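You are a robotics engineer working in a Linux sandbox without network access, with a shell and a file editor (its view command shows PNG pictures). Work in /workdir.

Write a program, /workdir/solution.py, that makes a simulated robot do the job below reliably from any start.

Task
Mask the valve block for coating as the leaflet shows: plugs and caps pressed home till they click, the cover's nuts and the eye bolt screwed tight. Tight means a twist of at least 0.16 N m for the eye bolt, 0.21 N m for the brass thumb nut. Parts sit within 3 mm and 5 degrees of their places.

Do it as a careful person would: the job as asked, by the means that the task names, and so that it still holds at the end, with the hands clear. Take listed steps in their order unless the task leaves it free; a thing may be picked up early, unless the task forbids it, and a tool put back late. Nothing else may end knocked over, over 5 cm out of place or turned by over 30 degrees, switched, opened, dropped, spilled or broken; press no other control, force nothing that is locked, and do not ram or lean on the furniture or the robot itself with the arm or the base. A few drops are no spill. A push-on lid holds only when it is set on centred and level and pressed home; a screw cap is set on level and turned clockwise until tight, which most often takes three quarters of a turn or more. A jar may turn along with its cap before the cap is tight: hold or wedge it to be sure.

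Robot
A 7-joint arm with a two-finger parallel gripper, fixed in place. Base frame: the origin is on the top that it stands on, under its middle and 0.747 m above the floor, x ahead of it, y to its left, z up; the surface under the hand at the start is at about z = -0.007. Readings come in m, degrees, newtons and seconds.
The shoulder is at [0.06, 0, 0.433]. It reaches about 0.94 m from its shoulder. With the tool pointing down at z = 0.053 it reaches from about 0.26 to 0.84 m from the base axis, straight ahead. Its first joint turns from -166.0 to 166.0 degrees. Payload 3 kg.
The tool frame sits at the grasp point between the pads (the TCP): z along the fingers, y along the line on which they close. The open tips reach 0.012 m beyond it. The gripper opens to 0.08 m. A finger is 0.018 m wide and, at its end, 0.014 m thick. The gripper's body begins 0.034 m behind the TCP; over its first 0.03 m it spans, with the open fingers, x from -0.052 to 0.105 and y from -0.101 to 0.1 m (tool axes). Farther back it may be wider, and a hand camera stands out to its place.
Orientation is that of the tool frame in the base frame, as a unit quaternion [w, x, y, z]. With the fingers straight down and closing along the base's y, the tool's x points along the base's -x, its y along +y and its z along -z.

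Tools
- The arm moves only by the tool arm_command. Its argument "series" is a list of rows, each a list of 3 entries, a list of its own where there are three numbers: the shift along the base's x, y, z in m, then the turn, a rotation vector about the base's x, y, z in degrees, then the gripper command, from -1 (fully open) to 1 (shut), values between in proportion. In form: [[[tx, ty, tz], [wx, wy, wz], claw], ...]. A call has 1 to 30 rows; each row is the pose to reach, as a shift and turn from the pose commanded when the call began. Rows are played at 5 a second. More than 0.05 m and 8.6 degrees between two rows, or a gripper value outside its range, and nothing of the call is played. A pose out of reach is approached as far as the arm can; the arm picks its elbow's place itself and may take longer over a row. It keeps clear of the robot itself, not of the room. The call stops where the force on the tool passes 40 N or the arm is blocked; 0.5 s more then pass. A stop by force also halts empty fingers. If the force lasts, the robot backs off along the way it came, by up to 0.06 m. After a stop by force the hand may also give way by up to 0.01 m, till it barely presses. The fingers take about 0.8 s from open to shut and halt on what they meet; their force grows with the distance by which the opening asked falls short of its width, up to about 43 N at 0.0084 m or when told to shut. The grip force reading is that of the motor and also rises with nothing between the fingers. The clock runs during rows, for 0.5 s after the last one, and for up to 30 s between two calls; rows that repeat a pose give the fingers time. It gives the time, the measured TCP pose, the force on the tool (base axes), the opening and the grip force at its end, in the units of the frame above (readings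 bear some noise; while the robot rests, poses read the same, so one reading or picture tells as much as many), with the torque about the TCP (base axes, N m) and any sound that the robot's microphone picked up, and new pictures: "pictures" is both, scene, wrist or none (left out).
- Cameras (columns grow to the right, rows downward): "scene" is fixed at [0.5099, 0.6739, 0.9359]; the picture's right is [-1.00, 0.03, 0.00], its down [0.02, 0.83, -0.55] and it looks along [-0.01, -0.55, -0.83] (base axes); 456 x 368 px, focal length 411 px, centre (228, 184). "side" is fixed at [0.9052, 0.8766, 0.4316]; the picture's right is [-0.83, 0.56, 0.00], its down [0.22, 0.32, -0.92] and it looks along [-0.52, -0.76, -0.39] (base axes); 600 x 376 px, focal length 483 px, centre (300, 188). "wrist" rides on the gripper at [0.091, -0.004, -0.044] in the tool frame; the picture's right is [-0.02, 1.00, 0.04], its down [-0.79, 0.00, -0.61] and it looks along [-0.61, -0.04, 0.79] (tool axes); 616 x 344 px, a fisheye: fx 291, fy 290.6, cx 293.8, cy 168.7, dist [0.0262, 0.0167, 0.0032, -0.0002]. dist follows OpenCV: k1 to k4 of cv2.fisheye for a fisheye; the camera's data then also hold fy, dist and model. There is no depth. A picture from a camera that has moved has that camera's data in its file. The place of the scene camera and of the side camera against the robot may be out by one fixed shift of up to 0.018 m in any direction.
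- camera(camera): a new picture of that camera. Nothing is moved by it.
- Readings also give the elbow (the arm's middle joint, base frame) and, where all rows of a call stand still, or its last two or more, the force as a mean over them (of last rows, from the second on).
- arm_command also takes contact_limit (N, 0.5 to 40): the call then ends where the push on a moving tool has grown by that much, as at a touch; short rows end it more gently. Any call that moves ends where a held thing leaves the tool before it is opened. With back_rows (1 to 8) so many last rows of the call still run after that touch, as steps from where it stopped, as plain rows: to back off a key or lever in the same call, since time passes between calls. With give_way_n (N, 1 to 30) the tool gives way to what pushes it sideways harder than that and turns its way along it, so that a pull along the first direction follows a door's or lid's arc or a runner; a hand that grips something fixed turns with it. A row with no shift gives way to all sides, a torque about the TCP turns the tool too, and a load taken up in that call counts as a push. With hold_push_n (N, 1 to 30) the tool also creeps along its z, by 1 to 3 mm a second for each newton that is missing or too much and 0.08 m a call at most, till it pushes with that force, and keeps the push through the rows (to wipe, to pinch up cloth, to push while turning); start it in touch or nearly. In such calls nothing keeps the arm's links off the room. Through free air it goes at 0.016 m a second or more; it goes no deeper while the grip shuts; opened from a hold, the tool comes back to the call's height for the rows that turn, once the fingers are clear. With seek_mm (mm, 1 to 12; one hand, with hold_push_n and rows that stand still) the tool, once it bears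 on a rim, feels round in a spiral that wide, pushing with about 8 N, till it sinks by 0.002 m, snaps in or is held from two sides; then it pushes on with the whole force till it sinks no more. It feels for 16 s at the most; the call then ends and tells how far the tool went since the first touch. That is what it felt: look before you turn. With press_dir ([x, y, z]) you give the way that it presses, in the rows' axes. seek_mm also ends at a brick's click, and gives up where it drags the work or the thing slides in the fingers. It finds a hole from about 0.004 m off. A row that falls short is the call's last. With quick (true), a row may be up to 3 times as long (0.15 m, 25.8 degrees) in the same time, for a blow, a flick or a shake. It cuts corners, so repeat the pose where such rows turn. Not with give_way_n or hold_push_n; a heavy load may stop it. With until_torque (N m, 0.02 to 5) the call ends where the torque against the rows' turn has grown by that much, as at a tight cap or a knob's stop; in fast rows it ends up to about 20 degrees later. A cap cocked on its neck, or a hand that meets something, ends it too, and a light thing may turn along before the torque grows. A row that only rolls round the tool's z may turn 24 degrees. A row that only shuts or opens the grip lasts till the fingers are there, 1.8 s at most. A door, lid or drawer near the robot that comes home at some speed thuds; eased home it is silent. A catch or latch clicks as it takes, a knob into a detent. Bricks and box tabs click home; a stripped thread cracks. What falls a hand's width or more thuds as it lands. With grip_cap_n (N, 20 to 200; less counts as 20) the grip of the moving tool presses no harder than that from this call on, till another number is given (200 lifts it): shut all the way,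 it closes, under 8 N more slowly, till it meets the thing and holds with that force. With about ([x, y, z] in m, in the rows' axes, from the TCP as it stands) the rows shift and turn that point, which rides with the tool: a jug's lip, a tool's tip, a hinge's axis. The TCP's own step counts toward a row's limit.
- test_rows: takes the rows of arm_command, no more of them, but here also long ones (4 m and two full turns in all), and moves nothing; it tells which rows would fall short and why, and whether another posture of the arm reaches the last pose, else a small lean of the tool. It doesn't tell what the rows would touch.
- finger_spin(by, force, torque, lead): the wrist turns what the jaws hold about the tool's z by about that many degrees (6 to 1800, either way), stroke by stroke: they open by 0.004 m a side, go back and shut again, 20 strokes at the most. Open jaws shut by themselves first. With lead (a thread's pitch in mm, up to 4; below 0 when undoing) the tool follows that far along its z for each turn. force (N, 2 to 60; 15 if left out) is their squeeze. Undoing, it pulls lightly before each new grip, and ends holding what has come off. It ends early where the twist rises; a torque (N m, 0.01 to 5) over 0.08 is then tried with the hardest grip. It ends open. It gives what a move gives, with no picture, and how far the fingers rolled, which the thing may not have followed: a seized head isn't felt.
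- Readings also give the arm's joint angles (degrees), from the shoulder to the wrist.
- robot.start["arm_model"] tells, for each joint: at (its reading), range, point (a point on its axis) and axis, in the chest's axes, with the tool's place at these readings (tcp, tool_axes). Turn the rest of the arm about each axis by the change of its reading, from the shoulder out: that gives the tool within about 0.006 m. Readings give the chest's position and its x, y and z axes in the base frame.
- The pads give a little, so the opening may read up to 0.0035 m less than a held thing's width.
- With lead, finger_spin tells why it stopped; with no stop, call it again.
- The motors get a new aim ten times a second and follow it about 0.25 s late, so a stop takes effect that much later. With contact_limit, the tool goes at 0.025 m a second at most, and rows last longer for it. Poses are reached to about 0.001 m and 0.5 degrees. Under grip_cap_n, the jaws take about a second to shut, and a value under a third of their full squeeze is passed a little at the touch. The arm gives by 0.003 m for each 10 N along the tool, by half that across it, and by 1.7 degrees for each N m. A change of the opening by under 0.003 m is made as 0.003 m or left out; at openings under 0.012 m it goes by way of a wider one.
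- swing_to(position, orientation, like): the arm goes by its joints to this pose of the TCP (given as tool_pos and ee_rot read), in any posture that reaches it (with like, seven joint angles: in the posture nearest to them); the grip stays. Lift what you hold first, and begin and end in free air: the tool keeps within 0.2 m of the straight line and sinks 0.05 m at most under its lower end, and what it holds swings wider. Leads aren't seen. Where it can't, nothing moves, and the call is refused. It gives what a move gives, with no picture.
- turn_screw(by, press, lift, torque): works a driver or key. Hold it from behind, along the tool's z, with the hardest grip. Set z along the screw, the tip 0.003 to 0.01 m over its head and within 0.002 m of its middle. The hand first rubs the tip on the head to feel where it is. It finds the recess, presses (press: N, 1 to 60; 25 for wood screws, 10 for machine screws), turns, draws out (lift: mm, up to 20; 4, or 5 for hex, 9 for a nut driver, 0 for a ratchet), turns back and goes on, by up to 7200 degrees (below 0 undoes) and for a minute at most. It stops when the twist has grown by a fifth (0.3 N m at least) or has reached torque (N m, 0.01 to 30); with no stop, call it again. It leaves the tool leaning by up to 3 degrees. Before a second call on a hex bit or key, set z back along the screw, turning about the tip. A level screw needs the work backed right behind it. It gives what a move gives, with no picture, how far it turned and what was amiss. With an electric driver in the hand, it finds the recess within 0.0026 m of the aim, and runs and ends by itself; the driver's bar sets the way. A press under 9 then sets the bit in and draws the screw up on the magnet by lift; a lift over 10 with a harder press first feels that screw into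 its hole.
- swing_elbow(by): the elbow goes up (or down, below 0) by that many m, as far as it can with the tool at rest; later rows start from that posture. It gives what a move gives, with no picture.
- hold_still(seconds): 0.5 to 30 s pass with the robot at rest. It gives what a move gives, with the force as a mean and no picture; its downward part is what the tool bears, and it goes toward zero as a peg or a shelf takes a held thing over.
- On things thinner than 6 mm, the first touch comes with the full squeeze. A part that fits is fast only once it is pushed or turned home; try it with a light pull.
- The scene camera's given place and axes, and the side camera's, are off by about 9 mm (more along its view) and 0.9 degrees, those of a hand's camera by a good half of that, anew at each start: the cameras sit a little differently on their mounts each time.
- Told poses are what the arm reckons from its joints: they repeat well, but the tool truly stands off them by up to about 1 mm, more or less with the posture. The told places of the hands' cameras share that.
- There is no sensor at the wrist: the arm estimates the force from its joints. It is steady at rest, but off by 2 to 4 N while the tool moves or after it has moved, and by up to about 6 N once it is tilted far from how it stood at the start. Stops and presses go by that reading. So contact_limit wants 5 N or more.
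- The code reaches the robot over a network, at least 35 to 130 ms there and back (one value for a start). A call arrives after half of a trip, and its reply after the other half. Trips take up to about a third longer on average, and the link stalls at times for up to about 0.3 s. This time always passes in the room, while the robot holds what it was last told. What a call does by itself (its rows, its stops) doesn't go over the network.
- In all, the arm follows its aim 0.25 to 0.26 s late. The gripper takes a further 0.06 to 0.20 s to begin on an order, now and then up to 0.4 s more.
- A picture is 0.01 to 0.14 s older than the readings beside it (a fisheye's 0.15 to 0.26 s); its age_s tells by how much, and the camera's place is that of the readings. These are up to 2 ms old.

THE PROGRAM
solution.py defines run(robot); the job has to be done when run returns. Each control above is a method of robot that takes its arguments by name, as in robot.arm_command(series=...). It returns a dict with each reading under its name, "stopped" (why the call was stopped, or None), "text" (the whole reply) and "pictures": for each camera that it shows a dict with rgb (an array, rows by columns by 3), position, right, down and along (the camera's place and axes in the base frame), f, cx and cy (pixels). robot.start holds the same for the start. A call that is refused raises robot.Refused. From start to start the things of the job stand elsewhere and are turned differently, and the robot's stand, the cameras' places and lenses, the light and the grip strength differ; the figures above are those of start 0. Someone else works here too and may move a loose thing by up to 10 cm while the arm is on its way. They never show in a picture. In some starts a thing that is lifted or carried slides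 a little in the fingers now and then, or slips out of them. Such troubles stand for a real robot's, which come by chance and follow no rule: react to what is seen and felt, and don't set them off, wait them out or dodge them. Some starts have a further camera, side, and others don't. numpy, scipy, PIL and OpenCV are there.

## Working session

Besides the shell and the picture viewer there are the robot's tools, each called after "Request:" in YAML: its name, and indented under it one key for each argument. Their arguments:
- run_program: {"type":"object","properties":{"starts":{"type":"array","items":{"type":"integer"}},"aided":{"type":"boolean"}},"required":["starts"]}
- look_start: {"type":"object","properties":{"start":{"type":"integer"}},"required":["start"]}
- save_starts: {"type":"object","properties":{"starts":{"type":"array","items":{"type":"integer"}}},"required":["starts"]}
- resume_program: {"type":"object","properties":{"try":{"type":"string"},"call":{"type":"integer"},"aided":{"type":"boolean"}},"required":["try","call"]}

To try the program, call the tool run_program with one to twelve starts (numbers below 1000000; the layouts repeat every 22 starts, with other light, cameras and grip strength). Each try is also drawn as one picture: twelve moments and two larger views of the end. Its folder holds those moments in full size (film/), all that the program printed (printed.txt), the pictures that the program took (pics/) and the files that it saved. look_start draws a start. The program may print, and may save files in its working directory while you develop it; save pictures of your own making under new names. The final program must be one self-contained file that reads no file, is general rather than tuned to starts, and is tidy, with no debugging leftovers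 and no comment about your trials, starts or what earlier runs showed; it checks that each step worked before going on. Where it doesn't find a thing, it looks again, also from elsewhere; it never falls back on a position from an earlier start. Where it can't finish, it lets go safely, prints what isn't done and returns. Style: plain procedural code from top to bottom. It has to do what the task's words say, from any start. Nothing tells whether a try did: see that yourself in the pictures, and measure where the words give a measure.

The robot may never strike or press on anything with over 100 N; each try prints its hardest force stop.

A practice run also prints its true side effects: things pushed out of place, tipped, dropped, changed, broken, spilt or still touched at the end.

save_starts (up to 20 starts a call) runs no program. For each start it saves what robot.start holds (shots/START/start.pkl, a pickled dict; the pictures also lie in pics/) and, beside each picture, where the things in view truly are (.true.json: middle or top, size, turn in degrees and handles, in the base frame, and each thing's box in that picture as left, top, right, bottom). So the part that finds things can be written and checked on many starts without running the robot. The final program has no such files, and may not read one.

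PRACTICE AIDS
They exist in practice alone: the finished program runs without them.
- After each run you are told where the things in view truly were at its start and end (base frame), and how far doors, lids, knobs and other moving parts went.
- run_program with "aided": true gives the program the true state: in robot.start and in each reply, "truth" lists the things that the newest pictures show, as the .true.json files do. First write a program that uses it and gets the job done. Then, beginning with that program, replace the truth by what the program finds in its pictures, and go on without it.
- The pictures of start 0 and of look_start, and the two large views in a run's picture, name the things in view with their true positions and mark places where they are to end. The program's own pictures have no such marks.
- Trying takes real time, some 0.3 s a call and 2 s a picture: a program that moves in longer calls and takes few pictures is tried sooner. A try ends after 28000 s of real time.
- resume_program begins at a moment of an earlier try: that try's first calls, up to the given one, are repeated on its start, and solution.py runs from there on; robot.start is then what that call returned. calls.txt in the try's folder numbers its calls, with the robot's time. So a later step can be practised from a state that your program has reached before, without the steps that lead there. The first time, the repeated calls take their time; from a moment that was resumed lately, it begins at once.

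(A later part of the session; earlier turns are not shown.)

```bash
cd /workdir && cat src/k_grasp.py src/l_find.py src/lz_draw.py
```

```text
# ---------------------------------------------------------------- choosing grasps

HOVER = 0.04
PLAY = 0.016
LEAST_GAP = 0.0008


def grip_width(job, kind):
    return job.size * {'cap': 0.0154, 'nut': 0.0265, 'eye bolt': 0.034, 'cover': 0.044}.get(kind, 0.011)


def tilt_of(T):
    return angle_between(T[:3, 2], UP)


def grasp(job, kind, slant, spin=0):
    """The tool's pose in a part's frame: the fingers come in at `slant` to its axis and close across it,
    with the camera on the side of the part's lower end."""
    ahead = TIP * np.cos(np.radians(slant)) + 0.009 * abs(np.sin(np.radians(slant)))
    height = {'cap': 0.008 + ahead, 'nut': 0.003 + ahead, 'cover': 0.002 + ahead,
              'eye bolt': job.size * 0.0325 + 0.002}.get(kind, job.size * 0.015 + 0.0015 + ahead)
    return pose(turn('z', spin - 90) @ turn('y', 180 - slant), UP * height)


def off_floor(job, T, opening):
    """A grasp, raised if the fingertips would meet the face below."""
    tips = to_base(T, [(x, y, TIP) for x in (-0.009, 0.009) for y in (-0.014 - opening / 2, 0.014 + opening / 2)])
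    return shifted(T, UP * max(floor_under(job, T[:3, 3]) + 0.001 - tips[:, 2].min(), 0))


def hand_gaps(job, solids, poses, openings):
    """The least gap that the hand leaves as it sinks into each of the poses; -1 where it is out of reach."""
    gaps = np.full(len(poses), -1.0)
    for i in np.unique(postures(job, poses)[0]):
        gaps[i] = hand_clearance(job, poses[i], openings[i], solids)
        for rise in (HOVER, HOVER / 2) if gaps[i] > -0.005 else ():
            gaps[i] = min(gaps[i], hand_clearance(job, shifted(poses[i], UP * rise), openings[i], solids))
    return gaps


def from_overhead(job, part, poses, opening, costs=0, least=LEAST_GAP):
    """Yields those of the poses that the hand can sink into from above, the roomiest and easiest first."""
    poses = np.reshape(poses, (-1, 4, 4))
    openings = np.zeros(len(poses)) + opening
    gaps = hand_gaps(job, obstacles(job, part), poses, openings)
    usable = np.flatnonzero(gaps > least)
    for way in reachable(job, poses[usable], (costs + 0.002 / np.maximum(gaps, 1e-4))[usable]):
        way.index = usable[way.index]
        way.opening, way.above = openings[way.index], shifted(way.T, UP * HOVER)
        way.q = nearest_posture(job, way.above, way.q)
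        if way.q is not None:
            yield way


def first(ways):
    return next(ways, None)


def seat_pose(job, seat):
    return job.block @ pose(at=job.size * seat.at)


def way_to_seat(job, part, seat, in_hand, least=LEAST_GAP):
    """The best tool pose that has a part in its seat, when it is held like that, or None."""
    spins = np.arange(0, 360, 180 if part.kind == 'cover' else 7.5)
    poses = seat_pose(job, seat) @ pose(turn('z', spins)) @ inverse(in_hand)
    return first(from_overhead(job, part, poses, grip_width(job, part.kind) + PLAY / 2, 0, least))


def needs_turning(kind, T):
    """Whether a part has to be turned over on the bench first. Caps and nuts are fitted from upright."""
    return tilt_of(T) > (20 if kind in ('cap', 'nut') else 150)


def opening_for(job, kind, T):
    return grip_width(job, kind) + PLAY + 0.01 * (tilt_of(T) > 150)


def turning_grasps(job, kind, T):
    """Grasps that slant so far that the hand can tip a part towards upright, and their costs."""
    lying, found = tilt_of(T) < 150, []
    at = to_base(T, UP * (0.0175 if lying else 0.008))
    for pitch, cost in ((-52, 0), (-45, 0.3), (30, 0), (23, 0.5)):
        for heading in [90 * np.sign(pitch)] if lying else range(0, 360, 30):
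            tool = pose(tool_turn(bearing(T[:, 0]) + heading, pitch), at)
            found.append((inverse(T) @ off_floor(job, tool, opening_for(job, kind, T)), cost))
    return found


def fitting_grasps(job, part, T, seat):
    """The grasps (in its frame) by which a part that lies at T could go to its seat, or be turned
    over if it needs that, and their costs."""
    tilt, opening, found = tilt_of(T), opening_for(job, part.kind, T), []
    if needs_turning(part.kind, T):
        return turning_grasps(job, part.kind, T)
    if tilt < 20:
        spins = range(0, 360, 180 if part.kind in ('cover', 'eye bolt') else 30)
        for slant in (0, -20, 20, -40):
            way = way_to_seat(job, part, seat, inverse(grasp(job, part.kind, slant)))
            found += [(grasp(job, part.kind, slant, spin), way.cost + abs(slant) / 10) for spin in spins if way]
    else:
        for pitch in (35, 42, 48, 53):
            held = grasp(job, part.kind, tilt - pitch)
            held[1, 3] = (off_floor(job, T @ held, opening) - T @ held)[2, 3] / T[2, 1]
            way = way_to_seat(job, part, seat, inverse(held))
            found += [(held, way.cost)] if way else []
    return found


def way_to_fit(job, part, seat):
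    """The best way to take a part by one of its fitting grasps, or None."""
    grasps = fitting_grasps(job, part, part.T, seat)
    return first(from_overhead(job, part, [part.T @ held for held, _ in grasps],
                               opening_for(job, part.kind, part.T), np.array([cost for _, cost in grasps])))


def shifting_grip(job, part, corners, skew, pitch, lean, offset):
    """A grip on a part that is only to be laid elsewhere: the tool's pose, the opening and the cost.
    `skew` is its heading against the part's length, `offset` its place along that heading, from -1 to 1."""
    heading, lying = bearing(part.T[:, 0]) - 90 + skew, 20 < tilt_of(part.T) < 150
    askew = abs(wrapped(skew, 180)) if lying or part.kind == 'cover' else 0
    at, (along, across, _) = part.at, turn('z', heading).T
    if askew < 20 and part.kind not in ('cap', 'nut', 'cover') and tilt_of(part.T) < 150:
        at = to_base(part.T, UP * job.size * (0.0325 if part.kind == 'eye bolt' else 0.026))
    reach = 0.035 if part.kind == 'cover' and askew < 40 else 0.014 if lying and askew < 20 else 0.008
    at = at + offset * reach * along
    between = np.r_[0, (corners[np.abs((corners - at) @ along) < 0.016] - at) @ across]
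    at, opening = at + across * (between.max() + between.min()) / 2, np.ptp(between) + 0.008 + abs(lean) / 5000
    cost = abs(pitch) / 60 + (abs(lean) + min(askew, 110 - askew)) / 15 + 2 * offset ** 2
    T = off_floor(job, pose(tool_turn(heading, pitch, lean), at), opening)
    pads = to_base(T, [[(x, y * np.ptp(between), TIP) for x in (-0.009, 0.009)] for y in (-0.5, 0.5)])
    both_hold = pads[..., 2].min(1).max() < part.at[2] + 0.001
    return T, opening, cost if opening < FULL_OPENING and both_hold else np.inf


def way_to_shift(job, part):
    """The best way to take a part just to lay it elsewhere, or None. Square grips are tried first,
    then others, and last such as lie close to the roomiest of these."""
    corners, pitches = to_base(part.T, np.vstack(shape(job, part.kind))), (-53, -45, -30, -15, 0, 10, 20, 30)
    trials = np.array(list(product((0, 180), pitches, (0, -10, 10), [0])))
    for stage in range(6):
        grips = [(trial, *shifting_grip(job, part, corners, *trial)) for trial in trials]
        trials, poses, openings, costs = map(np.array, zip(*(grip for grip in grips if grip[3] < np.inf)))
        way = first(from_overhead(job, part, poses, openings, costs))
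        if way and (stage or way.cost < 3.5):
            return way
        if stage:
            roomiest = trials[np.argsort(-hand_gaps(job, obstacles(job, part), poses, openings))[:25]]
            trials = job.chance.normal(np.repeat(roomiest, 30, 0), [5, 4, 4, 0.25])
            trials[:, 2:] = np.clip(trials[:, 2:], [-14, -1], [14, 1])
        else:
            trials = np.array(list(product(range(0, 360, 15), pitches, (0, -10, 10), (0, -0.5, 0.5, -1, 1))))
    return None


def righted(job):
    """The tool's turn that has the held part as nearly upright as the bench allows."""
    turns = tool_turn(0, np.arange(-60, 45))
    load = np.vstack([to_base(job.in_hand, np.vstack(shape(job, job.held.kind))), FINGER_SKIN])
    turns = turns[(turns[:, 2] @ HAND_SKIN.T).min(1) > (turns[:, 2] @ load.T).min(1) + 0.005]
    return turns[np.argmax(turns[:, 2] @ job.in_hand[:3, 2])]


def free_spots(job, part):
    """Places on the bench with room around them, the handiest first."""
    grid = level_grid(np.r_[job.middle[:2], job.bench], 0.42, 0.02).reshape(-1, 3)
    gaps = [box_distance(solid, grid + UP * rise) for solid in obstacles(job, part) for rise in (0.01, 0.08)]
    gap = np.min(gaps + [depth_inside(job.worktop, grid) + 0.045], 0)
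    cost = 0.1 / np.maximum(gap, 1e-3) + ((length(grid[:, :2]) - 0.52) / 0.22) ** 2
    spots = []
    for i in np.argsort(cost):
        if gap[i] > height_of(job, part.kind) and len(spots) < 18 and all(length(grid[i] - spot) > 0.05 for spot in spots):
            spots.append(grid[i])
    return spots


def way_to_lay(job, seat=None):
    """Where to lay the held part down; if a seat is given, so that it can be fitted from there."""
    part, opening = job.held, job.opening + PLAY
    load = to_base(job.in_hand, np.vstack(shape(job, part.kind)))
    height = 0.0005 - (np.vstack([load, finger_skin(opening)]) @ job.rest_turn[2]).min()
    turns, spots = turn('z', np.arange(0, 360, 20)) @ job.rest_turn, free_spots(job, part)
    lays = [pose(turns, spot + UP * height) for spot in spots]
    grasps = fitting_grasps(job, part, lays[0][0] @ job.in_hand, seat)[:4] if seat and lays else []
    for k in range(0, len(lays) if grasps else 0, 3):
        some = np.vstack(lays[k:k + 3])
        picks = [T @ job.in_hand @ held for T in some for held, _ in grasps]
        costs = np.tile([cost for _, cost in grasps], len(some))
        for pick in from_overhead(job, part, picks, opening, costs):
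            way = first(from_overhead(job, part, some[pick.index // len(grasps)], opening))
            if way:
                return way
    for poses in lays:
        way = first(from_overhead(job, part, poses, opening))
        if way:
            return way
    raise Trouble('there is no free place on the bench')


# ---------------------------------------------------------------- finding a part

def is_good_fit(kind, score):
    return score > {'eye bolt': 0.55, 'nut': 0.62}.get(kind, 0.75)


def likeliest(job, views, kinds, near):
    """The best fit among the given kinds, with some favour for a kind's usual tilt: (overlap, pose, kind)."""
    fits = [(score, T, kind) for kind in kinds for score, T in fit_resting(job, views, kind, near)]
    return max(fits, key=lambda fit: fit[0] + 0.03 * (abs(tilt_of(fit[1]) - KINDS[fit[2]].tilts[0]) < 1))


def mouth_darkness(job, view, T, end):
    """How much darker than its rim the middle of a cap's end is."""
    light = [sample(view.log, project(view, to_base(T, job.size * circle(radius) + UP * end)))[:, :2].mean(-1)
             for radius in (0.002, 0.0055)]
    return np.median(light[1]) - np.median(light[0])


def with_mouth_found(job, view, T):
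    """A cap's pose, turned end for end if the view shows that its mouth is at the other end."""
    top = height_of(job, 'cap')
    top_is_seen = to_local(T, view.T[:3, 3])[2] > top / 2
    mouth_is_seen = mouth_darkness(job, view, T, top * top_is_seen) > 0.15
    return T @ pose(turn('y', 180), UP * top) if top_is_seen == mouth_is_seen else T


def by_its_holes(job, view, kind, T):
    """The pose of an upright nut or cover, refined by the holes in its top; None where none is seen."""
    radius, places = (0.0045, (-0.0347, 0.0347)) if kind == 'cover' else (0.0037, (0,))
    expected = [to_base(T, (0, job.size * y, height_of(job, kind))) for y in places]
    pairs = [(at, measure_hole(view, at, job.size * radius, 0.004)) for at in expected]
    pairs = np.array([pair for pair in pairs if pair[1] is not None])
    if len(pairs) == 0:
        return None
    before, after = pairs.mean(0)
    yaw = np.diff([bearing(line) for line in pairs[-1] - pairs[0]])[0]
    return pose(turn('z', yaw), after) @ pose(at=-before) @ T


def has_holes_up(kind, T):
    return kind in ('nut', 'cover') and tilt_of(T) < 20


def inspect(job, part):
    """Looks closely at a part, from above and then from one end, to learn what it is and how it lies."""
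    distance = 0.2 if part.kind == 'cover' else 0.15
    part.T = part.seat = None
    views = [look_at(job, part.at, distance)]
    update_parts(job, views[0])
    kinds = [kind for kind in KINDS if look_alike(kind, part.kind)]
    score, T, kind = likeliest(job, views, kinds, part.at)
    if is_good_fit(kind, score + 0.05) and kind != 'cover':
        along = unit(T[:3, 2] * [1, 1, 0] + 0.01 * part.at)
        at = middle_of(job, kind, T)
        views.append(look_at(job, at, 0.13, [UP + 1.2 * along, UP - 1.2 * along]))
        score, T, kind = likeliest(job, views, kinds, at)
    if not is_good_fit(kind, score):
        raise Trouble(f'no {part.kind} is to be made out where one was seen')
    if kind == 'cap':
        T = with_mouth_found(job, views[1], T)
    refined = by_its_holes(job, views[0], kind, T) if has_holes_up(kind, T) else None
    part.kind, part.T = kind, T if refined is None else refined
    part.at, part.trust, part.misses = middle_of(job, kind, part.T), 4, 0
    part.seat = first(seat for seat in job.seats if np.allclose(seat_pose(job, seat)[:, 3], T[:, 3]))
    extend_room(job, part.at)
    if part not in job.parts:
        job.parts.append(part)


def candidates(job, kind):
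    """The parts not yet fitted that may be of a kind, the most promising first."""
    parts = [part for part in job.parts if not is_fitted(job, part)
             and (part.kind == kind or (part.T is None and look_alike(part.kind, kind)))]
    return sorted(parts, key=lambda part: (part.misses // 2, not on_block(job, part.at), not part.seat,
                                           part.misses + part.failures, part.trust < 2, length(part.at - job.middle)))


def search(job, kind):
    """Looks over the bench until a further part of a kind turns up."""
    known = candidates(job, kind)
    x, y, _ = to_local(job.block, job.tool[:3, 3])
    places = [(x, y, UP, 0.3), (x, y)] + sorted(
        [(a, b) for a in (-0.3, -0.1, 0.1, 0.3, 0.5) for b in (-0.25, -0.05, 0.12)],
        key=lambda place: np.hypot(place[0] - x, place[1] - y))
    for place in places:
        try:
            update_parts(job, overview(job, *place))
        except Trouble:
            continue
        if any(part not in known for part in candidates(job, kind)):
            return


def find_part(job, kind):
    """A part of a kind that stands in an open seat, or else a loose one, inspected."""
    for searches in range(4):
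        if searches:
            for part in job.parts:
                part.T = part.T if part.seat else None
            search(job, kind)
        for _ in range(12):
            part = first(part for part in candidates(job, kind) if part.misses < 2 + searches)
            if part is None:
                break
            try:
                if not (part.seat and kind in TIGHT):
                    inspect(job, part)
            except Trouble:
                part.misses += 1
            if part.T is not None and part.kind == kind:
                return part
    raise Trouble(f'no {kind} is to be found that can be fitted')


# ---------------------------------------------------------------- drawing the block along

PUSH_GAP = 0.004


def stand_gap(job, block, places):
    """How far places in the block's frame are from under the robot's stand."""
    return box_distance(padded(STAND[0], UP), to_base(block, job.size * np.array(places))).min()


def room_to_work(job, block):
    """The room, up to 0.022 m, that the stand leaves the hand as it turns over the studs or holds the cover."""
    return min(stand_gap(job, block, STUD_PLACES) - 0.04, stand_gap(job, block, (-0.2, 0, 0)), 0.022)


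def displacement(job, block):
    """How far the block is from its first place, as a share of what is allowed."""
    change = inverse(job.first_block) @ block
    return max(length(change[:3, 3]) / 0.05, abs(bearing(change[:, 0])) / 30)


def block_holds(job):
    """Yields where the TCP can take the block along and in which direction, both in the block's frame,
    and whether it grips there. It grips a bare stud, or pushes on a side of the block or the fastened cover."""
    for seat in job.seats:
        if seat.kind in ('cap', 'nut') and all(part.seat is not seat for part in job.parts):
            for direction in circle(1, 24):
                yield job.size * np.r_[seat.at[:2], 0.022], direction, True
    for outward in circle(1, 4):
        yield outward * (job.size * BLOCK / 2 + PUSH_GAP + 0.009) + UP * 0.005, -outward, False
    if not job.seats:
        yield np.array([job.size * FLANGE[1][0] + PUSH_GAP + 0.009, 0, 0.02]), np.array([-1, 0, 0]), False


def block_moves(job, merit):
    """Yields the ways to slide the block that raise its merit."""
    skin = to_local(job.block, box_skin(block_body(job), 0.04))
    loose = np.reshape([part.at for part in job.parts if not on_block(job, part.at)], (-1, 3))
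    for (at, direction, grips), far in product(block_holds(job), np.arange(0.01, 0.125, 0.01)):
        lever, by = at * [1, 1, 0], far * direction
        R = turn_by(np.degrees(np.cross(lever, by)) / (lever @ lever + (BLOCK[0] / 2) ** 2))
        after = job.block @ pose(R, lever + by - R @ lever)
        if all(box_distance(solid, to_base(after, skin)).min() > 0.008 for solid in (job.leaflet, job.holder)):
            jostled = np.all(np.abs(to_local(after, loose)) < job.size * BLOCK / 2 + 0.02, 1).sum()
            gain = merit(after) - merit(job.block) - 0.15 * far - 0.005 * jostled
            if gain > 0:
                yield Record(gain=gain, at=to_base(job.block, at), grips=grips, after=after,
                             by=job.block[:3, :3] @ (by if grips else by + PUSH_GAP * direction))


def draw_block(job, merit):
    """Slides the block to where its merit, a function of its pose that counts in metres, is highest."""
    turned, pitch = (v.ravel() for v in np.meshgrid(np.arange(0, 360, 15.0), [0, -20, -40]))
    solids = STAND + [padded(job.leaflet, 0.015), job.holder]
    for plan in sorted(block_moves(job, merit), key=lambda plan: -plan.gain)[:40]:
        holds = pose(tool_turn(bearing(plan.by) + turned, pitch), plan.at)
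        usable = hand_gaps(job, solids, shifted(holds, plan.by), [0.028] * len(holds)) > 0.004
        usable &= plan.grips | (turned % 180 == 0)
        costs = np.abs(wrapped(turned + 90, 180)) / 45 - pitch / 40
        way = first(from_overhead(job, None, holds[usable], 0.028, costs[usable]))
        if way:
            set_fingers(job, way.opening)
            travel(job, way.above, way.q)
            approach(job, way.T)
            set_fingers(job, 0 if plan.grips else way.opening)
            move(job, shifted(way.T, plan.by), 0.004)
            set_fingers(job, way.opening)
            move(job, shifted(job.tool, -0.003 * unit(plan.by)))
            place_block(job, plan.after)
            rise(job)
            return check_block(job)
    raise Trouble('the block cannot be slid to a better place')


def put_block_back(job):
    """Draws the block back towards its first place, but not so far that its parts meet the stand."""
    def merit(block):
        return min(0.05 * (1 - displacement(job, block)), stand_gap(job, block, STUD_PLACES) - 0.016)

    for _ in range(4):
        if displacement(job, job.block) > 0.9:
            draw_block(job, merit)
    if displacement(job, job.block) > 1:
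        raise Trouble('the block is not back in its place')
```

```bash
cd /workdir && cat src/d_space.py src/e_moves.py src/f_block.py src/c_arm.py
```

```text
# ---------------------------------------------------------------- free space

WIDE_OPEN = 0.03
WALL_GAP = 0.14


def padded(solid, by):
    return Record(T=solid.T, half=solid.half + by)


def extend_room(job, points):
    """Walls are taken to be at least WALL_GAP beyond the hull of all that is known to be in the room."""
    job.room = ConvexHull(np.vstack([job.room.points, np.reshape(points, (-1, 3))[:, :2]]))


def depth_inside(hull, points):
    return -(points[..., :2] @ hull.equations[:, :2].T + hull.equations[:, 2]).max(-1)


def wall_distance(job, points):
    return WALL_GAP + depth_inside(job.room, points)


def furniture(job):
    """The large things that both the arm and the hand have to keep clear of."""
    solids = [padded(solid, 0.001) for solid in STAND]
    if job.leaflet is None:
        return solids + [box(pose(), (-1, -1, 0), (1.2, 1, 0.29))]
    solids += [block_body(job), padded(job.leaflet, 0.015)]
    return solids + ([padded(job.holder, 0.003)] if job.holder else [])


def obstacles(job, without=None):
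    """All boxes that the hand has to keep clear of."""
    if job.leaflet is None:
        return furniture(job)
    parts = [solid for part in job.parts if part is not without and part is not job.held
             for solid in part_boxes(job, part)]
    return furniture(job) + block_fittings(job) + parts


def hand_clearance(job, T, opening, solids):
    """How far the hand stays from the boxes, and all but its fingers from the bench and the walls."""
    fingers = to_base(T, finger_skin(opening))
    body = to_base(T, HAND_SKIN)
    least = min(WIDE_OPEN, body[:, 2].min() - job.bench, wall_distance(job, body[::7]).min())
    for points, reach, spare in ((fingers, 0.04 + opening / 2, 0), (body, 0.13, 0.001)):
        middle, lowest = points.mean(0), points[:, 2].min()
        for solid in solids + [COLUMN]:
            top = solid.T[2, 3] + np.abs(solid.T[2, :3]) @ solid.half
            if top > lowest - least - spare and box_distance(solid, middle) < reach + least:
                near = points[points[:, 2] <= top + least + spare]
                least = min(least, box_distance(solid, near).min() - spare)
                if least < -0.01:
                    return least
    return least


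def arm_clearance(job, q):
    _, middles, radii = arm_chain(q)
    gaps = [box_distance(solid, middles) - radii for solid in furniture(job)]
    gaps += [middles[:, 2] - radii - job.bench - 0.025, wall_distance(job, middles) - radii + 0.015]
    gaps += [(box_distance(solid, middles) - radii)[4:] - 0.015 for solid in (STAND[2], COLUMN)]
    return min(WIDE_OPEN, np.concatenate(gaps).min())


def clearance(job, q, solids):
    """The least gap that the arm, the hand and what it holds leave in a posture."""
    T = arm_chain(q)[0]
    gaps = [arm_clearance(job, q), hand_clearance(job, T, job.opening, solids), T[2, 3] - 0.016 - job.bench]
    if job.held:
        load = to_base(T @ job.in_hand, np.vstack(shape(job, job.held.kind))[::3])
        gaps += [load[:, 2].min() - job.bench] + [box_distance(solid, load).min() for solid in solids]
    return min(gaps)


def reachable(job, poses, costs):
    """Yields those of the poses that the arm reaches, each with its best posture, the cheapest first."""
    index, q = postures(job, poses)
    cost, untried = np.asarray(costs)[index] + strain(job, q), np.ones(len(q), bool)
    for k in np.argsort(cost):
        if untried[k]:
            clear, same = arm_clearance(job, q[k]) > 0.008, np.flatnonzero(index == index[k])
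            untried[same[clear | (np.abs(q[same] - q[k]).max(1) < 12)]] = False
            if clear:
                yield Record(index=index[k], T=poses[index[k]], q=q[k], cost=cost[k])


def leg_is_clear(job, a, b, solids):
    """Whether the joints can go straight from a to b; gaps may be as narrow as at the leg's ends."""
    ends = [(arm_chain(q)[0][:3, 3], clearance(job, q, solids)) for q in (a, b)]
    count = int(np.abs(b - a) @ [0.8, 0.8, 0.7, 0.6, 0.25, 0.25, 0.15]) + 3
    for share in sorted(np.linspace(0, 1, count)[1:-1], key=lambda s: s * 7 % 1):
        q = a + share * (b - a)
        at = arm_chain(q)[0][:3, 3]
        needed = min([0.02] + [gap - 0.002 + 0.1 * length(at - end) for end, gap in ends])
        if clearance(job, q, solids) < needed:
            return False
    return True


def waypoints(job, ends):
    """Postures by which the arm may get from one end to the other: lifted, drawn back, or tucked in."""
    stops, places = [], [arm_chain(q)[0] for q in ends]
    for q, T in zip(ends, places):
        outward, inward = unit(T[:3, 3] * [1, 1, 0]), job.middle + UP * 0.2 - T[:3, 3]
        stops += [raised(job, q, by) for by in (
            UP * 0.05, UP * 0.1, UP * 0.18, UP * 0.28, -0.06 * T[:3, 2], -0.15 * T[:3, 2], inward / 2, inward,
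            0.06 * outward + 0.03 * UP, 0.14 * outward + 0.1 * UP, 0.2 * outward + 0.25 * UP)]
    azimuths = np.linspace(bearing(places[0][:, 3]), bearing(places[1][:, 3]), 3)
    return stops + [np.array([azimuth, 5, 0, 135, 0, 40, q7])
                    for azimuth in azimuths for q7 in np.linspace(ends[0][6], ends[1][6], 3)]


def shortest_way(job, stops, solids):
    """The stops along the shortest chain of clear legs from the first stop to the second, or None."""
    lengths = length(stops[:, None] - stops) + 25
    clear = np.zeros(lengths.shape, bool)
    while True:
        before = dijkstra(lengths, indices=1, return_predecessors=True)[1]
        if before[0] < 0:
            return None
        chain = [0]
        while chain[-1] != 1:
            chain.append(before[chain[-1]])
        for a, b in zip(chain, chain[1:]):
            clear[a, b] = clear[a, b] or leg_is_clear(job, stops[a], stops[b], solids)
            if not clear[a, b]:
                lengths[a, b] = lengths[b, a] = 0
                break
        else:
            return list(stops[chain[1:]])


def route(job, goal):
    """Postures that lead from the present one to `goal` through free space, or None."""
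    solids, ends = obstacles(job), [job.q, goal]
    if leg_is_clear(job, *ends, solids):
        return [goal]
    planned = waypoints(job, ends)
    scattered = np.repeat(planned + 8 * ends, 3, 0)
    scattered = np.clip(job.chance.normal(scattered, 12), job.limits[:, 0] + 5, job.limits[:, 1] - 5)
    for stops in (planned, planned + [q for q in scattered if q[3] > 40]):
        way = shortest_way(job, np.array(ends + [q for q in stops if clearance(job, q, solids) > 0.012]), solids)
        if way:
            return way
    return None


# ---------------------------------------------------------------- moving and looking

def take_readings(job, reply):
    w, x, y, z = reply['ee_rot']
    job.tool = pose(Rotation.from_quat([x, y, z, w]).as_matrix(), reply['tool_pos'])
    job.q, job.opening = np.array(reply['joint angles'], float), reply['opening']
    job.squeeze, job.time = reply['gripper_force'], reply['time_s']


def call(job, control, aim=None, **arguments):
    """Works one control of the robot and takes over its readings; `aim` is the pose that it commands."""
    if job.time > job.deadline:
        raise TimeUp('the time is up')
    try:
        reply = getattr(job.robot, control)(**arguments)
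    except job.robot.Refused as refusal:
        raise Trouble(f'the robot refused {control}: {refusal}') from refusal
    take_readings(job, reply)
    job.aim = job.tool if reply['stopped'] or 'hold_push_n' in arguments else job.aim if aim is None else aim
    job.clicked = job.clicked or any(word in str(reply.get('heard')) for word in ('snap', 'click'))
    return reply


def move(job, T, step=0.02, **options):
    """Takes the tool straight to a pose, with at most that step in each row."""
    shift, spin = T[:3, 3] - job.aim[:3, 3], turn_vector(T[:3, :3] @ job.aim[:3, :3].T)
    count = min(int(max(length(shift) / step, length(spin) / 6)) + 1, 30)
    rows = [[(k / count * shift).tolist(), (k / count * spin).tolist(), job.claw] for k in range(1, count + 1)]
    return call(job, 'arm_command', T, series=rows, **options)


def approach(job, T):
    """Goes to a pose close to the work, slowly enough to stop at a touch."""
    reply = move(job, T, 0.005, contact_limit=10)
    if length(T[:3, 3] - job.tool[:3, 3]) > (0.002 if reply['stopped'] else 0.004):
        raise Trouble(f'a move ended short: {reply["stopped"] or "the hand is held back"}')


def stay(job, rows, **options):
    return call(job, 'arm_command', series=[[[0, 0, 0], [0, 0, 0], job.claw]] * rows, **options)


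def set_fingers(job, opening, force=200):
    job.claw = float(np.clip(1 - 2 * opening / FULL_OPENING, -1, 1))
    return stay(job, 2, grip_cap_n=force)


def swing(job, a, b, T):
    """Takes the joints straight from posture a to posture b, which has the tool at T. It goes in
    parts where they turn far or the tool would swing wide, and in plain rows close to the stand."""
    line = np.array([arm_chain(a + share * (b - a))[0][:3, 3] for share in np.linspace(0, 1, 9)])
    wide = length(line - np.linspace(line[0], line[-1], 9)).max() > 0.14
    reply, (x, y, z, w) = None, Rotation.from_matrix(T[:3, :3]).as_quat().tolist()
    if not wide and line[:, 2].min() > line[[0, -1], 2].min() - 0.035 and np.abs(b - a).max() < 130:
        try:
            reply = call(job, 'swing_to', T, position=T[:3, 3].tolist(), orientation=[w, x, y, z], like=b.tolist())
        except Trouble:
            if np.abs(b - a).max() < 12:
                reply = move(job, T, 0.01, contact_limit=15)
    if reply is None:
        swing(job, a, (a + b) / 2, arm_chain((a + b) / 2)[0])
        swing(job, (a + b) / 2, b, T)
    elif reply['stopped']:
        raise Trouble(f'a swing ended short: {reply["stopped"]}')


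def travel(job, T, q):
    """Takes the tool through free space to a pose, in the posture q."""
    job.goal, stops = q, route(job, q)
    if stops is None:
        raise Trouble('no free way leads there')
    for stop in stops[:-1]:
        swing(job, job.q, stop, arm_chain(stop)[0])
    swing(job, job.q, q, T)


def look(job):
    """A picture from the hand camera, once the arm has come to rest."""
    call(job, 'hold_still', seconds=0.5)
    view = make_view(job.robot.camera(camera='wrist')['pictures']['wrist'])
    view.T = view.told @ job.camera_fix
    blank_hand(view, job.mount @ job.camera_fix, job.opening, 5 if job.calibrated else 25)
    return view


def in_sight(eye, point, solids):
    line = point + unit(eye - point) * np.arange(0.012, length(eye - point), 0.006)[:, None]
    return all(box_distance(solid, line).min() > 0.004 for solid in solids)


def look_at(job, point, distance, sides=UP, facing=None):
    """Looks at a point from about that far and, as nearly as the arm can, from one of the given sides."""
    mount, solids = job.mount @ job.camera_fix, obstacles(job)
    heading, pitch, lean, rise, far = (v.ravel() for v in np.meshgrid(
        np.arange(0, 360, 20.0), [-60, -40, -20, 0, 20], [-20, 0, 20], [-0.2, 0.05], [1, 1.4, 2], indexing='ij'))
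    R = tool_turn(heading, pitch, lean)
    sight = np.einsum('nij,nj->ni', R @ mount[:3, :3], unit(np.c_[0 * rise, rise, 0 * rise + 1]))
    eyes = point - sight * distance * far[:, None]
    poses = pose(R, eyes - R @ mount[:3, 3])
    astray = angle_between(-sight[:, None], np.reshape(sides, (-1, 3))).min(1)
    costs = (astray / 25) ** 2 + 3 * (far - 1) + np.abs(lean) / 150
    if facing is not None:
        costs += (wrapped(heading - facing) / 40) ** 2
    chosen = np.argsort(costs)[:600]
    screens = [solid for solid in (job.leaflet, job.holder, *STAND) if solid]
    for way in reachable(job, poses[chosen], costs[chosen]):
        if in_sight(eyes[chosen[way.index]], point, screens) and clearance(job, way.q, solids) > 0.02:
            travel(job, way.T, way.q)
            return look(job)
    raise Trouble('there is no place to look from')


# ---------------------------------------------------------------- the valve block

# The block's frame lies in the middle of its top, x along it and away from the flange.
# All sizes of the kit are for a block 0.26 m long; job.size tells how much larger this one is.
BLOCK = np.array([0.26, 0.119, 0.0389])
HOLES = [('red', 0.0463, 0, 0.0100), ('red', 0.1124, 0, 0.0100),
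         ('blue', 0.0132, 0, 0.0071), ('blue', 0.0463, 0.0389, 0.0071), ('blue', 0.0793, -0.0389, 0.0071),
         ('green', 0.0793, 0, 0.005), ('green', 0.0463, -0.0389, 0.005),
         ('eye bolt', -0.0296, 0.0038, 0.0045),
         ('open', -0.0296, -0.0408, 0.0071), ('open', 0.0793, 0.0389, 0.0071)]
HOLE_PLACES = np.array([[x, y, 0] for _, x, y, _ in HOLES])
STUDS = [('cap', x, y, 0.004, 0.0198) for x in (0.0132, 0.1123) for y in (0.0408, -0.0408)]
STUDS += [('nut', -0.0975, y, 0.003, 0.0303) for y in (0.035, -0.035)]
STUD_PLACES = np.array([[x, y, 0] for _, x, y, _, _ in STUDS])
FLANGE = ((-0.119, -0.0486, 0), (-0.0755, 0.0486, 0.0039))
# The kinds of part in the leaflet's order, each with the height of its lower end when set in and when home.
ORDER = {'red': (-0.009, -0.0112), 'blue': (-0.009, -0.0112), 'green': (-0.009, -0.0112), 'cap': (0.003, 0),
         'cover': (0.005, 0.005), 'nut': (0.026, 0.018), 'eye bolt': (-0.0035, -0.012)}
TIGHT = {'nut': 0.21, 'eye bolt': 0.16}
# The eye bolt is first stood in a wide, open port, where the fingers can take it flat from above.
PARKING = Record(kind='eye bolt', at=HOLE_PLACES[8] - UP * 0.012, rim=0, hole=None)


def list_seats():
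    """The places of the parts in their order; `rim` is the height at which a part that misses is stopped."""
    places = [(kind, x, y, 0, number) for number, (kind, x, y, _) in enumerate(HOLES)]
    places += [(kind, x, y, top, None) for kind, x, y, _, top in STUDS]
    places += [('cover', STUDS[-1][1], 0, STUDS[-1][4], None)]
    return [Record(kind=kind, at=np.array([x, y, ORDER[kind][0]]), rim=rim, hole=hole)
            for wanted in ORDER for kind, x, y, rim, hole in places if kind == wanted]


def pattern_sum(image, offsets, step):
    """For each cell of a level grid, the mean of the image at the given offsets from it."""
    cells = np.round(offsets[:, :2] / step).astype(int)
    pad = np.abs(cells).max()
    padded, (rows, columns) = np.pad(image, pad), image.shape
    return sum(padded[pad + y:pad + y + rows, pad + x:pad + x + columns] for x, y in cells) / len(cells)


def find_block(view, middle, reach, filled=(), yaws=range(0, 360, 3)):
    """The block as a grey slab with its pattern of dark holes: (score, pose, size)."""
    step = 0.003
    grid = level_grid(middle, reach, step)
    log, weight = from_above(view, grid)
    seen = weight > 0
    if seen.mean() < 0.05:
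        return 0, pose(), 1
    light, blue = log.mean(-1), blurred(log[..., 2] - log[..., 0], 1)
    dark = seen * np.clip((blurred(light, 3.5) - blurred(light, 1)) / 0.2, 0, 1)
    grey = seen * np.clip((blue - np.percentile(blue[seen], 25) - 0.06) / 0.12, 0, 1)
    holes = HOLE_PLACES[[number not in filled for number in range(len(HOLES))]]
    plain = np.array([[x, y, 0] for x in (-0.058, -0.008) for y in (-0.04, -0.02, 0.02, 0.04)])
    rim = np.array([[x, y, 0] for x in (-1, -0.5, 0, 0.5, 1) for y in (-1, 0, 1) if abs(x) == 1 or y])
    layers = ((dark, holes), (dark, plain), (grey, rim * [0.118, 0.05, 0]), (grey, rim * [0.155, 0.085, 0]))
    best = (0, pose(), 1)
    for size in (0.94, 0.98, 1.02, 1.06, 1.1):
        for yaw in yaws:
            R = turn('z', yaw)
            spots, flat, inside, outside = (pattern_sum(image, size * at @ R.T, step) for image, at in layers)
            score = (spots - flat) * np.maximum(inside - outside, 0)
            if score.max() > best[0]:
                best = (score.max(), pose(R, grid.reshape(-1, 3)[score.argmax()]), size)
    return best


def peak_offsets(strength):
    """The place (in cells, interpolated) and height of the highest value in each row."""
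    rows = np.arange(len(strength))
    at = strength[:, 1:-1].argmax(1) + 1
    before, top, after = (strength[rows, at + k] for k in (-1, 0, 1))
    return at + np.clip(0.5 * (before - after) / np.minimum(before - 2 * top + after, -1e-9), -1, 1), top


def measure_hole(view, middle, radius, search):
    """The middle of a dark round hole in a level face near `middle`, or None where none is seen."""
    pixel = length(middle - view.T[:3, 3]) / view.focal[0]
    light, spokes = np.sqrt(view.rgb.mean(-1)), circle(1, 40)
    if sample(view.free, project(view, middle + spokes * radius * 1.2)).min() < 0.99:
        return None
    trials = level_grid(middle, search, max(pixel * 0.7, search / 10)).reshape(-1, 1, 3)
    outside, inside = (sample(light, project(view, trials + spokes[::2] * (radius + k * pixel))) for k in (1.2, -1.2))
    middle = trials[np.tanh(outside - inside).mean(1).argmax(), 0]
    across = np.arange(-12, 13) * pixel / 4
    for _ in range(2):
        profiles = sample(light, project(view, middle + spokes[:, None] * (radius + across)[:, None]))
        at, slope = peak_offsets(ndimage.gaussian_filter1d(profiles, 2.5, axis=1, order=1))
        found = across[0] + at * pixel / 4
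        design, weight = np.c_[spokes[:, :2], np.ones(len(spokes))], np.clip(slope / 0.06, 0.01, 1)
        misfit = np.zeros(len(spokes))
        for _ in range(5):
            w = weight / (1 + (misfit / (0.5 * pixel)) ** 2)
            fit = np.linalg.lstsq(design * w[:, None], found * w, rcond=None)[0]
            misfit = design @ fit - found
        middle = middle + [fit[0], fit[1], 0]
    round_enough = np.mean((np.abs(misfit) < 0.7 * pixel) & (slope > 0.025)) > 0.7
    return middle if round_enough and abs(fit[2]) < 0.06 * radius + 0.6 * pixel else None


def sight_holes(job, view, search, block):
    """The empty holes that a view shows near where a pose of the block has them: their numbers and pixels."""
    found = {number: measure_hole(view, to_base(block, job.size * HOLE_PLACES[number]), job.size * hole[3], search)
             for number, hole in enumerate(HOLES) if number not in job.filled}
    numbers = [number for number in found if found[number] is not None]
    return numbers, project(view, np.reshape([found[number] for number in numbers], (-1, 3)))


def calibrate(job, views):
    """Finds from the holes sighted in several views where the block stands, how large it is, and
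    how the hand camera truly sits. Gives the typical misfit in pixels."""
    def adopt(p):
        job.camera_fix = pose(turn_by(p[:3]), p[3:6] / 1000)
        job.block, job.size = pose(turn('z', p[6]), p[7:10] / 1000), p[10] / 100
        job.bench = job.block[2, 3] - job.size * BLOCK[2]
        for view in views:
            view.T = view.told @ job.camera_fix

    def misfits(p):
        adopt(p)
        seen = [(project(view, to_base(job.block, job.size * HOLE_PLACES[view.holes])) - view.pixels).ravel()
                for view in views]
        expected = np.r_[p[:3] / 0.6, p[3:6] / 5, (job.bench + 0.005) / 0.008, (job.size - 1.02) / 0.08]
        return np.concatenate(seen + [0.2 * expected])

    start = np.r_[turn_vector(job.camera_fix[:3, :3]), 1000 * job.camera_fix[:3, 3],
                  bearing(job.block[:, 0]), 1000 * job.block[:3, 3], 100 * job.size]
    fit = least_squares(misfits, start, loss='soft_l1', f_scale=0.4)
    fit = least_squares(misfits, fit.x, loss='cauchy', f_scale=0.5)
    return np.median(np.abs(misfits(fit.x)))


def block_body(job):
    return box(job.block, job.size * BLOCK * [-0.5, -0.5, -1], job.size * BLOCK * [0.5, 0.5, 0])


def block_fittings(job):
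    """Boxes around the studs and the flange."""
    corners = [((x - radius, y - radius, 0), (x + radius, y + radius, top)) for _, x, y, radius, top in STUDS]
    return [box(job.block, *job.size * np.array(pair)) for pair in corners + [FLANGE]]


# ---------------------------------------------------------------- the arm's shape and postures

SHOULDER = np.array([0.06, 0, 0.433])
UPPER_ARM = np.array([0.0825, 0, 0.316])
FOREARM = np.array([-0.0825, 0, 0.384])
WRIST_TO_TCP = np.array([-0.088, 0, 0.207])
FULL_OPENING = 0.08
TIP = 0.012

STAND = [box(pose(), (-0.22, -0.135, 0.065), (0.148, 0.23, 0.103)),
         box(pose(), (-0.1, -0.1, -0.02), (0.11, 0.1, 0.07)),
         box(pose(), (-0.08, -0.08, 0.1), (0.135, 0.08, 0.25)),
         box(pose(), (-0.2, 0.14, 0.1), (-0.12, 0.22, 1.3))]
COLUMN = box(pose(), (-0.01, -0.07, 0.2), (0.13, 0.07, 0.5))
HAND = [box(pose(), (-0.018, -0.101, -0.05), (0.018, 0.101, -0.034)),
        box(pose(), (-0.022, -0.104, -0.075), (0.022, 0.101, -0.045)),
        box(pose(), (-0.03, -0.104, -0.105), (0.03, 0.101, -0.075)),
        box(pose(), (-0.036, -0.095, -0.145), (0.036, 0.085, -0.105)),
        box(pose(), (-0.052, -0.016, -0.08), (-0.028, 0.016, -0.045)),
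        box(pose(turn('y', -35), (0.088, 0, -0.066)), (-0.013, -0.02, -0.015), (0.017, 0.02, 0.014)),
        box(pose(turn('y', -25), (0.055, 0, -0.082)), (-0.03, -0.01, -0.006), (0.03, 0.01, 0.006))]
FINGER = [box(pose(), (-0.009, 0, -0.008), (0.009, 0.014, TIP)),
          box(pose(), (-0.0095, 0.008, -0.014), (0.0095, 0.02, -0.008)),
          box(pose(), (-0.0105, 0.011, -0.034), (0.0105, 0.026, -0.016))]
HAND_SKIN = np.vstack([box_skin(solid, 0.009) for solid in HAND])
FINGER_SKIN = np.vstack([box_skin(solid, 0.005) for solid in FINGER])


def finger_skin(opening):
    finger = FINGER_SKIN + [0, opening / 2, 0]
    return np.vstack([finger, finger * [1, -1, 1]])


def arm_chain(q):
    """The tool's pose at joint angles q, and balls (middles, radii) that enclose the links."""
    R3 = turn('z', q[0]) @ turn('y', q[1]) @ turn('z', q[2])
    R4 = R3 @ turn('y', q[3])
    R5 = R4 @ turn('z', q[4])
    R6 = R5 @ turn('y', q[5])
    elbow = SHOULDER + R3 @ UPPER_ARM
    wrist = elbow + R4 @ FOREARM
    on_forearm = np.array([[0, 0, -0.3, 0.068], [0, 0, -0.23, 0.066], [0, 0.05, -0.16, 0.055],
                           [0, 0.075, -0.09, 0.045], [0, 0.075, -0.01, 0.062], [0, 0.01, 0, 0.066]])
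    on_wrist = np.array([[-0.045, 0, 0, 0.062], [-0.088, 0, -0.03, 0.06], [-0.088, 0, 0.01, 0.056],
                         [-0.088, 0, 0.05, 0.052], [-0.088, 0, 0.085, 0.05]])
    middles = np.vstack([elbow, wrist + on_forearm[:, :3] @ R5.T, wrist + on_wrist[:, :3] @ R6.T])
    radii = np.r_[0.115, on_forearm[:, 3], on_wrist[:, 3]]
    return pose(R6 @ turn('z', q[6]), wrist + R6 @ WRIST_TO_TCP), middles, radii


def postures(job, poses):
    """Joint angles that reach the poses, with the last joint tried in steps: (pose's index, angles)."""
    steps = np.arange(job.limits[6, 0] + 5, job.limits[6, 1] - 4, 3.0)
    index, q7 = np.repeat(np.arange(len(poses)), len(steps)), np.tile(steps, len(poses))
    R6 = poses[index, :3, :3] @ turn('z', -q7)
    back = np.einsum('nji,nj->ni', R6, SHOULDER - poses[index, :3, 3]) + WRIST_TO_TCP
    a, b = length(UPPER_ARM), length(FOREARM)
    cosine = (length(back) ** 2 - a * a - b * b) / (2 * a * b)
    q4 = angle_between(UPPER_ARM, FOREARM) + np.degrees(np.arccos(np.clip(cosine, -1, 1)))
    span = -(turn('y', -q4) @ UPPER_ARM + FOREARM)
    sine = -back[:, 1] / span[:, 0]
    twice = np.repeat(np.flatnonzero((cosine < 0.985) & (np.abs(sine) < 1)), 2)
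    index, q7, q4, R6, back, span = (v[twice] for v in (index, q7, q4, R6, back, span))
    q5 = np.degrees(np.arcsin(sine[twice]))
    q5[1::2] = wrapped(180 - q5[1::2])
    q6 = wrapped(np.degrees(np.arctan2(np.cos(np.radians(q5)) * span[:, 0], span[:, 2])
                            - np.arctan2(back[:, 0], back[:, 2])))
    R3 = R6 @ turn('y', -q6) @ turn('z', -q5) @ turn('y', -q4)
    q1 = np.degrees(np.arctan2(R3[:, 1, 2], R3[:, 0, 2]))
    q2 = np.degrees(np.arccos(np.clip(R3[:, 2, 2], -1, 1)))
    q3 = np.degrees(np.arctan2(R3[:, 2, 1], -R3[:, 2, 0]))
    q = np.vstack([np.c_[q1, q2, q3, q4, q5, q6, q7],
                   np.c_[wrapped(q1 + 180), -q2, wrapped(q3 + 180), q4, q5, q6, q7]])
    good = (joint_room(job, q).min(1) > 4) & (np.abs(q[:, 2]) < 100)
    return np.tile(index, 2)[good], q[good]


def joint_room(job, q):
    return np.minimum(q - job.limits[:, 0], job.limits[:, 1] - q)


def strain(job, q):
    """How awkward postures are: near their limits, twisted, stretched, far from the present one,
    or like one in which a step has failed."""
    cramped = (np.maximum(1 - joint_room(job, q) / 22, 0) ** 2).sum(-1)
    twisted = (q[..., 2] / 70) ** 2 + 0.5 * (q[..., 4] / 120) ** 2
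    stretched = np.maximum(1 - (q[..., 3] - 35) / 25, 0) ** 2
    far = np.abs(q - job.q) @ [1, 1, 1, 1, 0.6, 0.6, 0.5] / 400
    failed = sum(np.abs(q - other).max(-1) < 25 for other in job.failed_postures)
    return 1.5 * cramped + twisted + stretched + far + 2 * failed


def nearest_posture(job, T, q):
    """The posture for a pose that the arm reaches smoothly from q, or None."""
    _, found = postures(job, T[None])
    if len(found) == 0:
        return None
    best = found[np.argmin(length(found - q))]
    return best if np.abs(best - q).max() < 35 else None


def raised(job, q, by):
    """A posture close to q with the TCP shifted by a vector; the tool may turn a little."""
    goal = arm_chain(q)[0][:3, 3] + by
    for _ in range(4):
        T = arm_chain(q)[0]
        moved = [arm_chain(q + step)[0] for step in np.eye(7)]
        J = np.array([np.r_[M[:3, 3] - T[:3, 3], 0.001 * turn_vector(M[:3, :3] @ T[:3, :3].T)]
                      for M in moved]).T
        q = q + J.T @ np.linalg.solve(J @ J.T + 3e-7 * np.eye(6), np.r_[goal - T[:3, 3], 0, 0, 0])
        q = np.clip(q, job.limits[:, 0] + 5, job.limits[:, 1] - 5)
        q[3] = max(q[3], 40)
    return q
```

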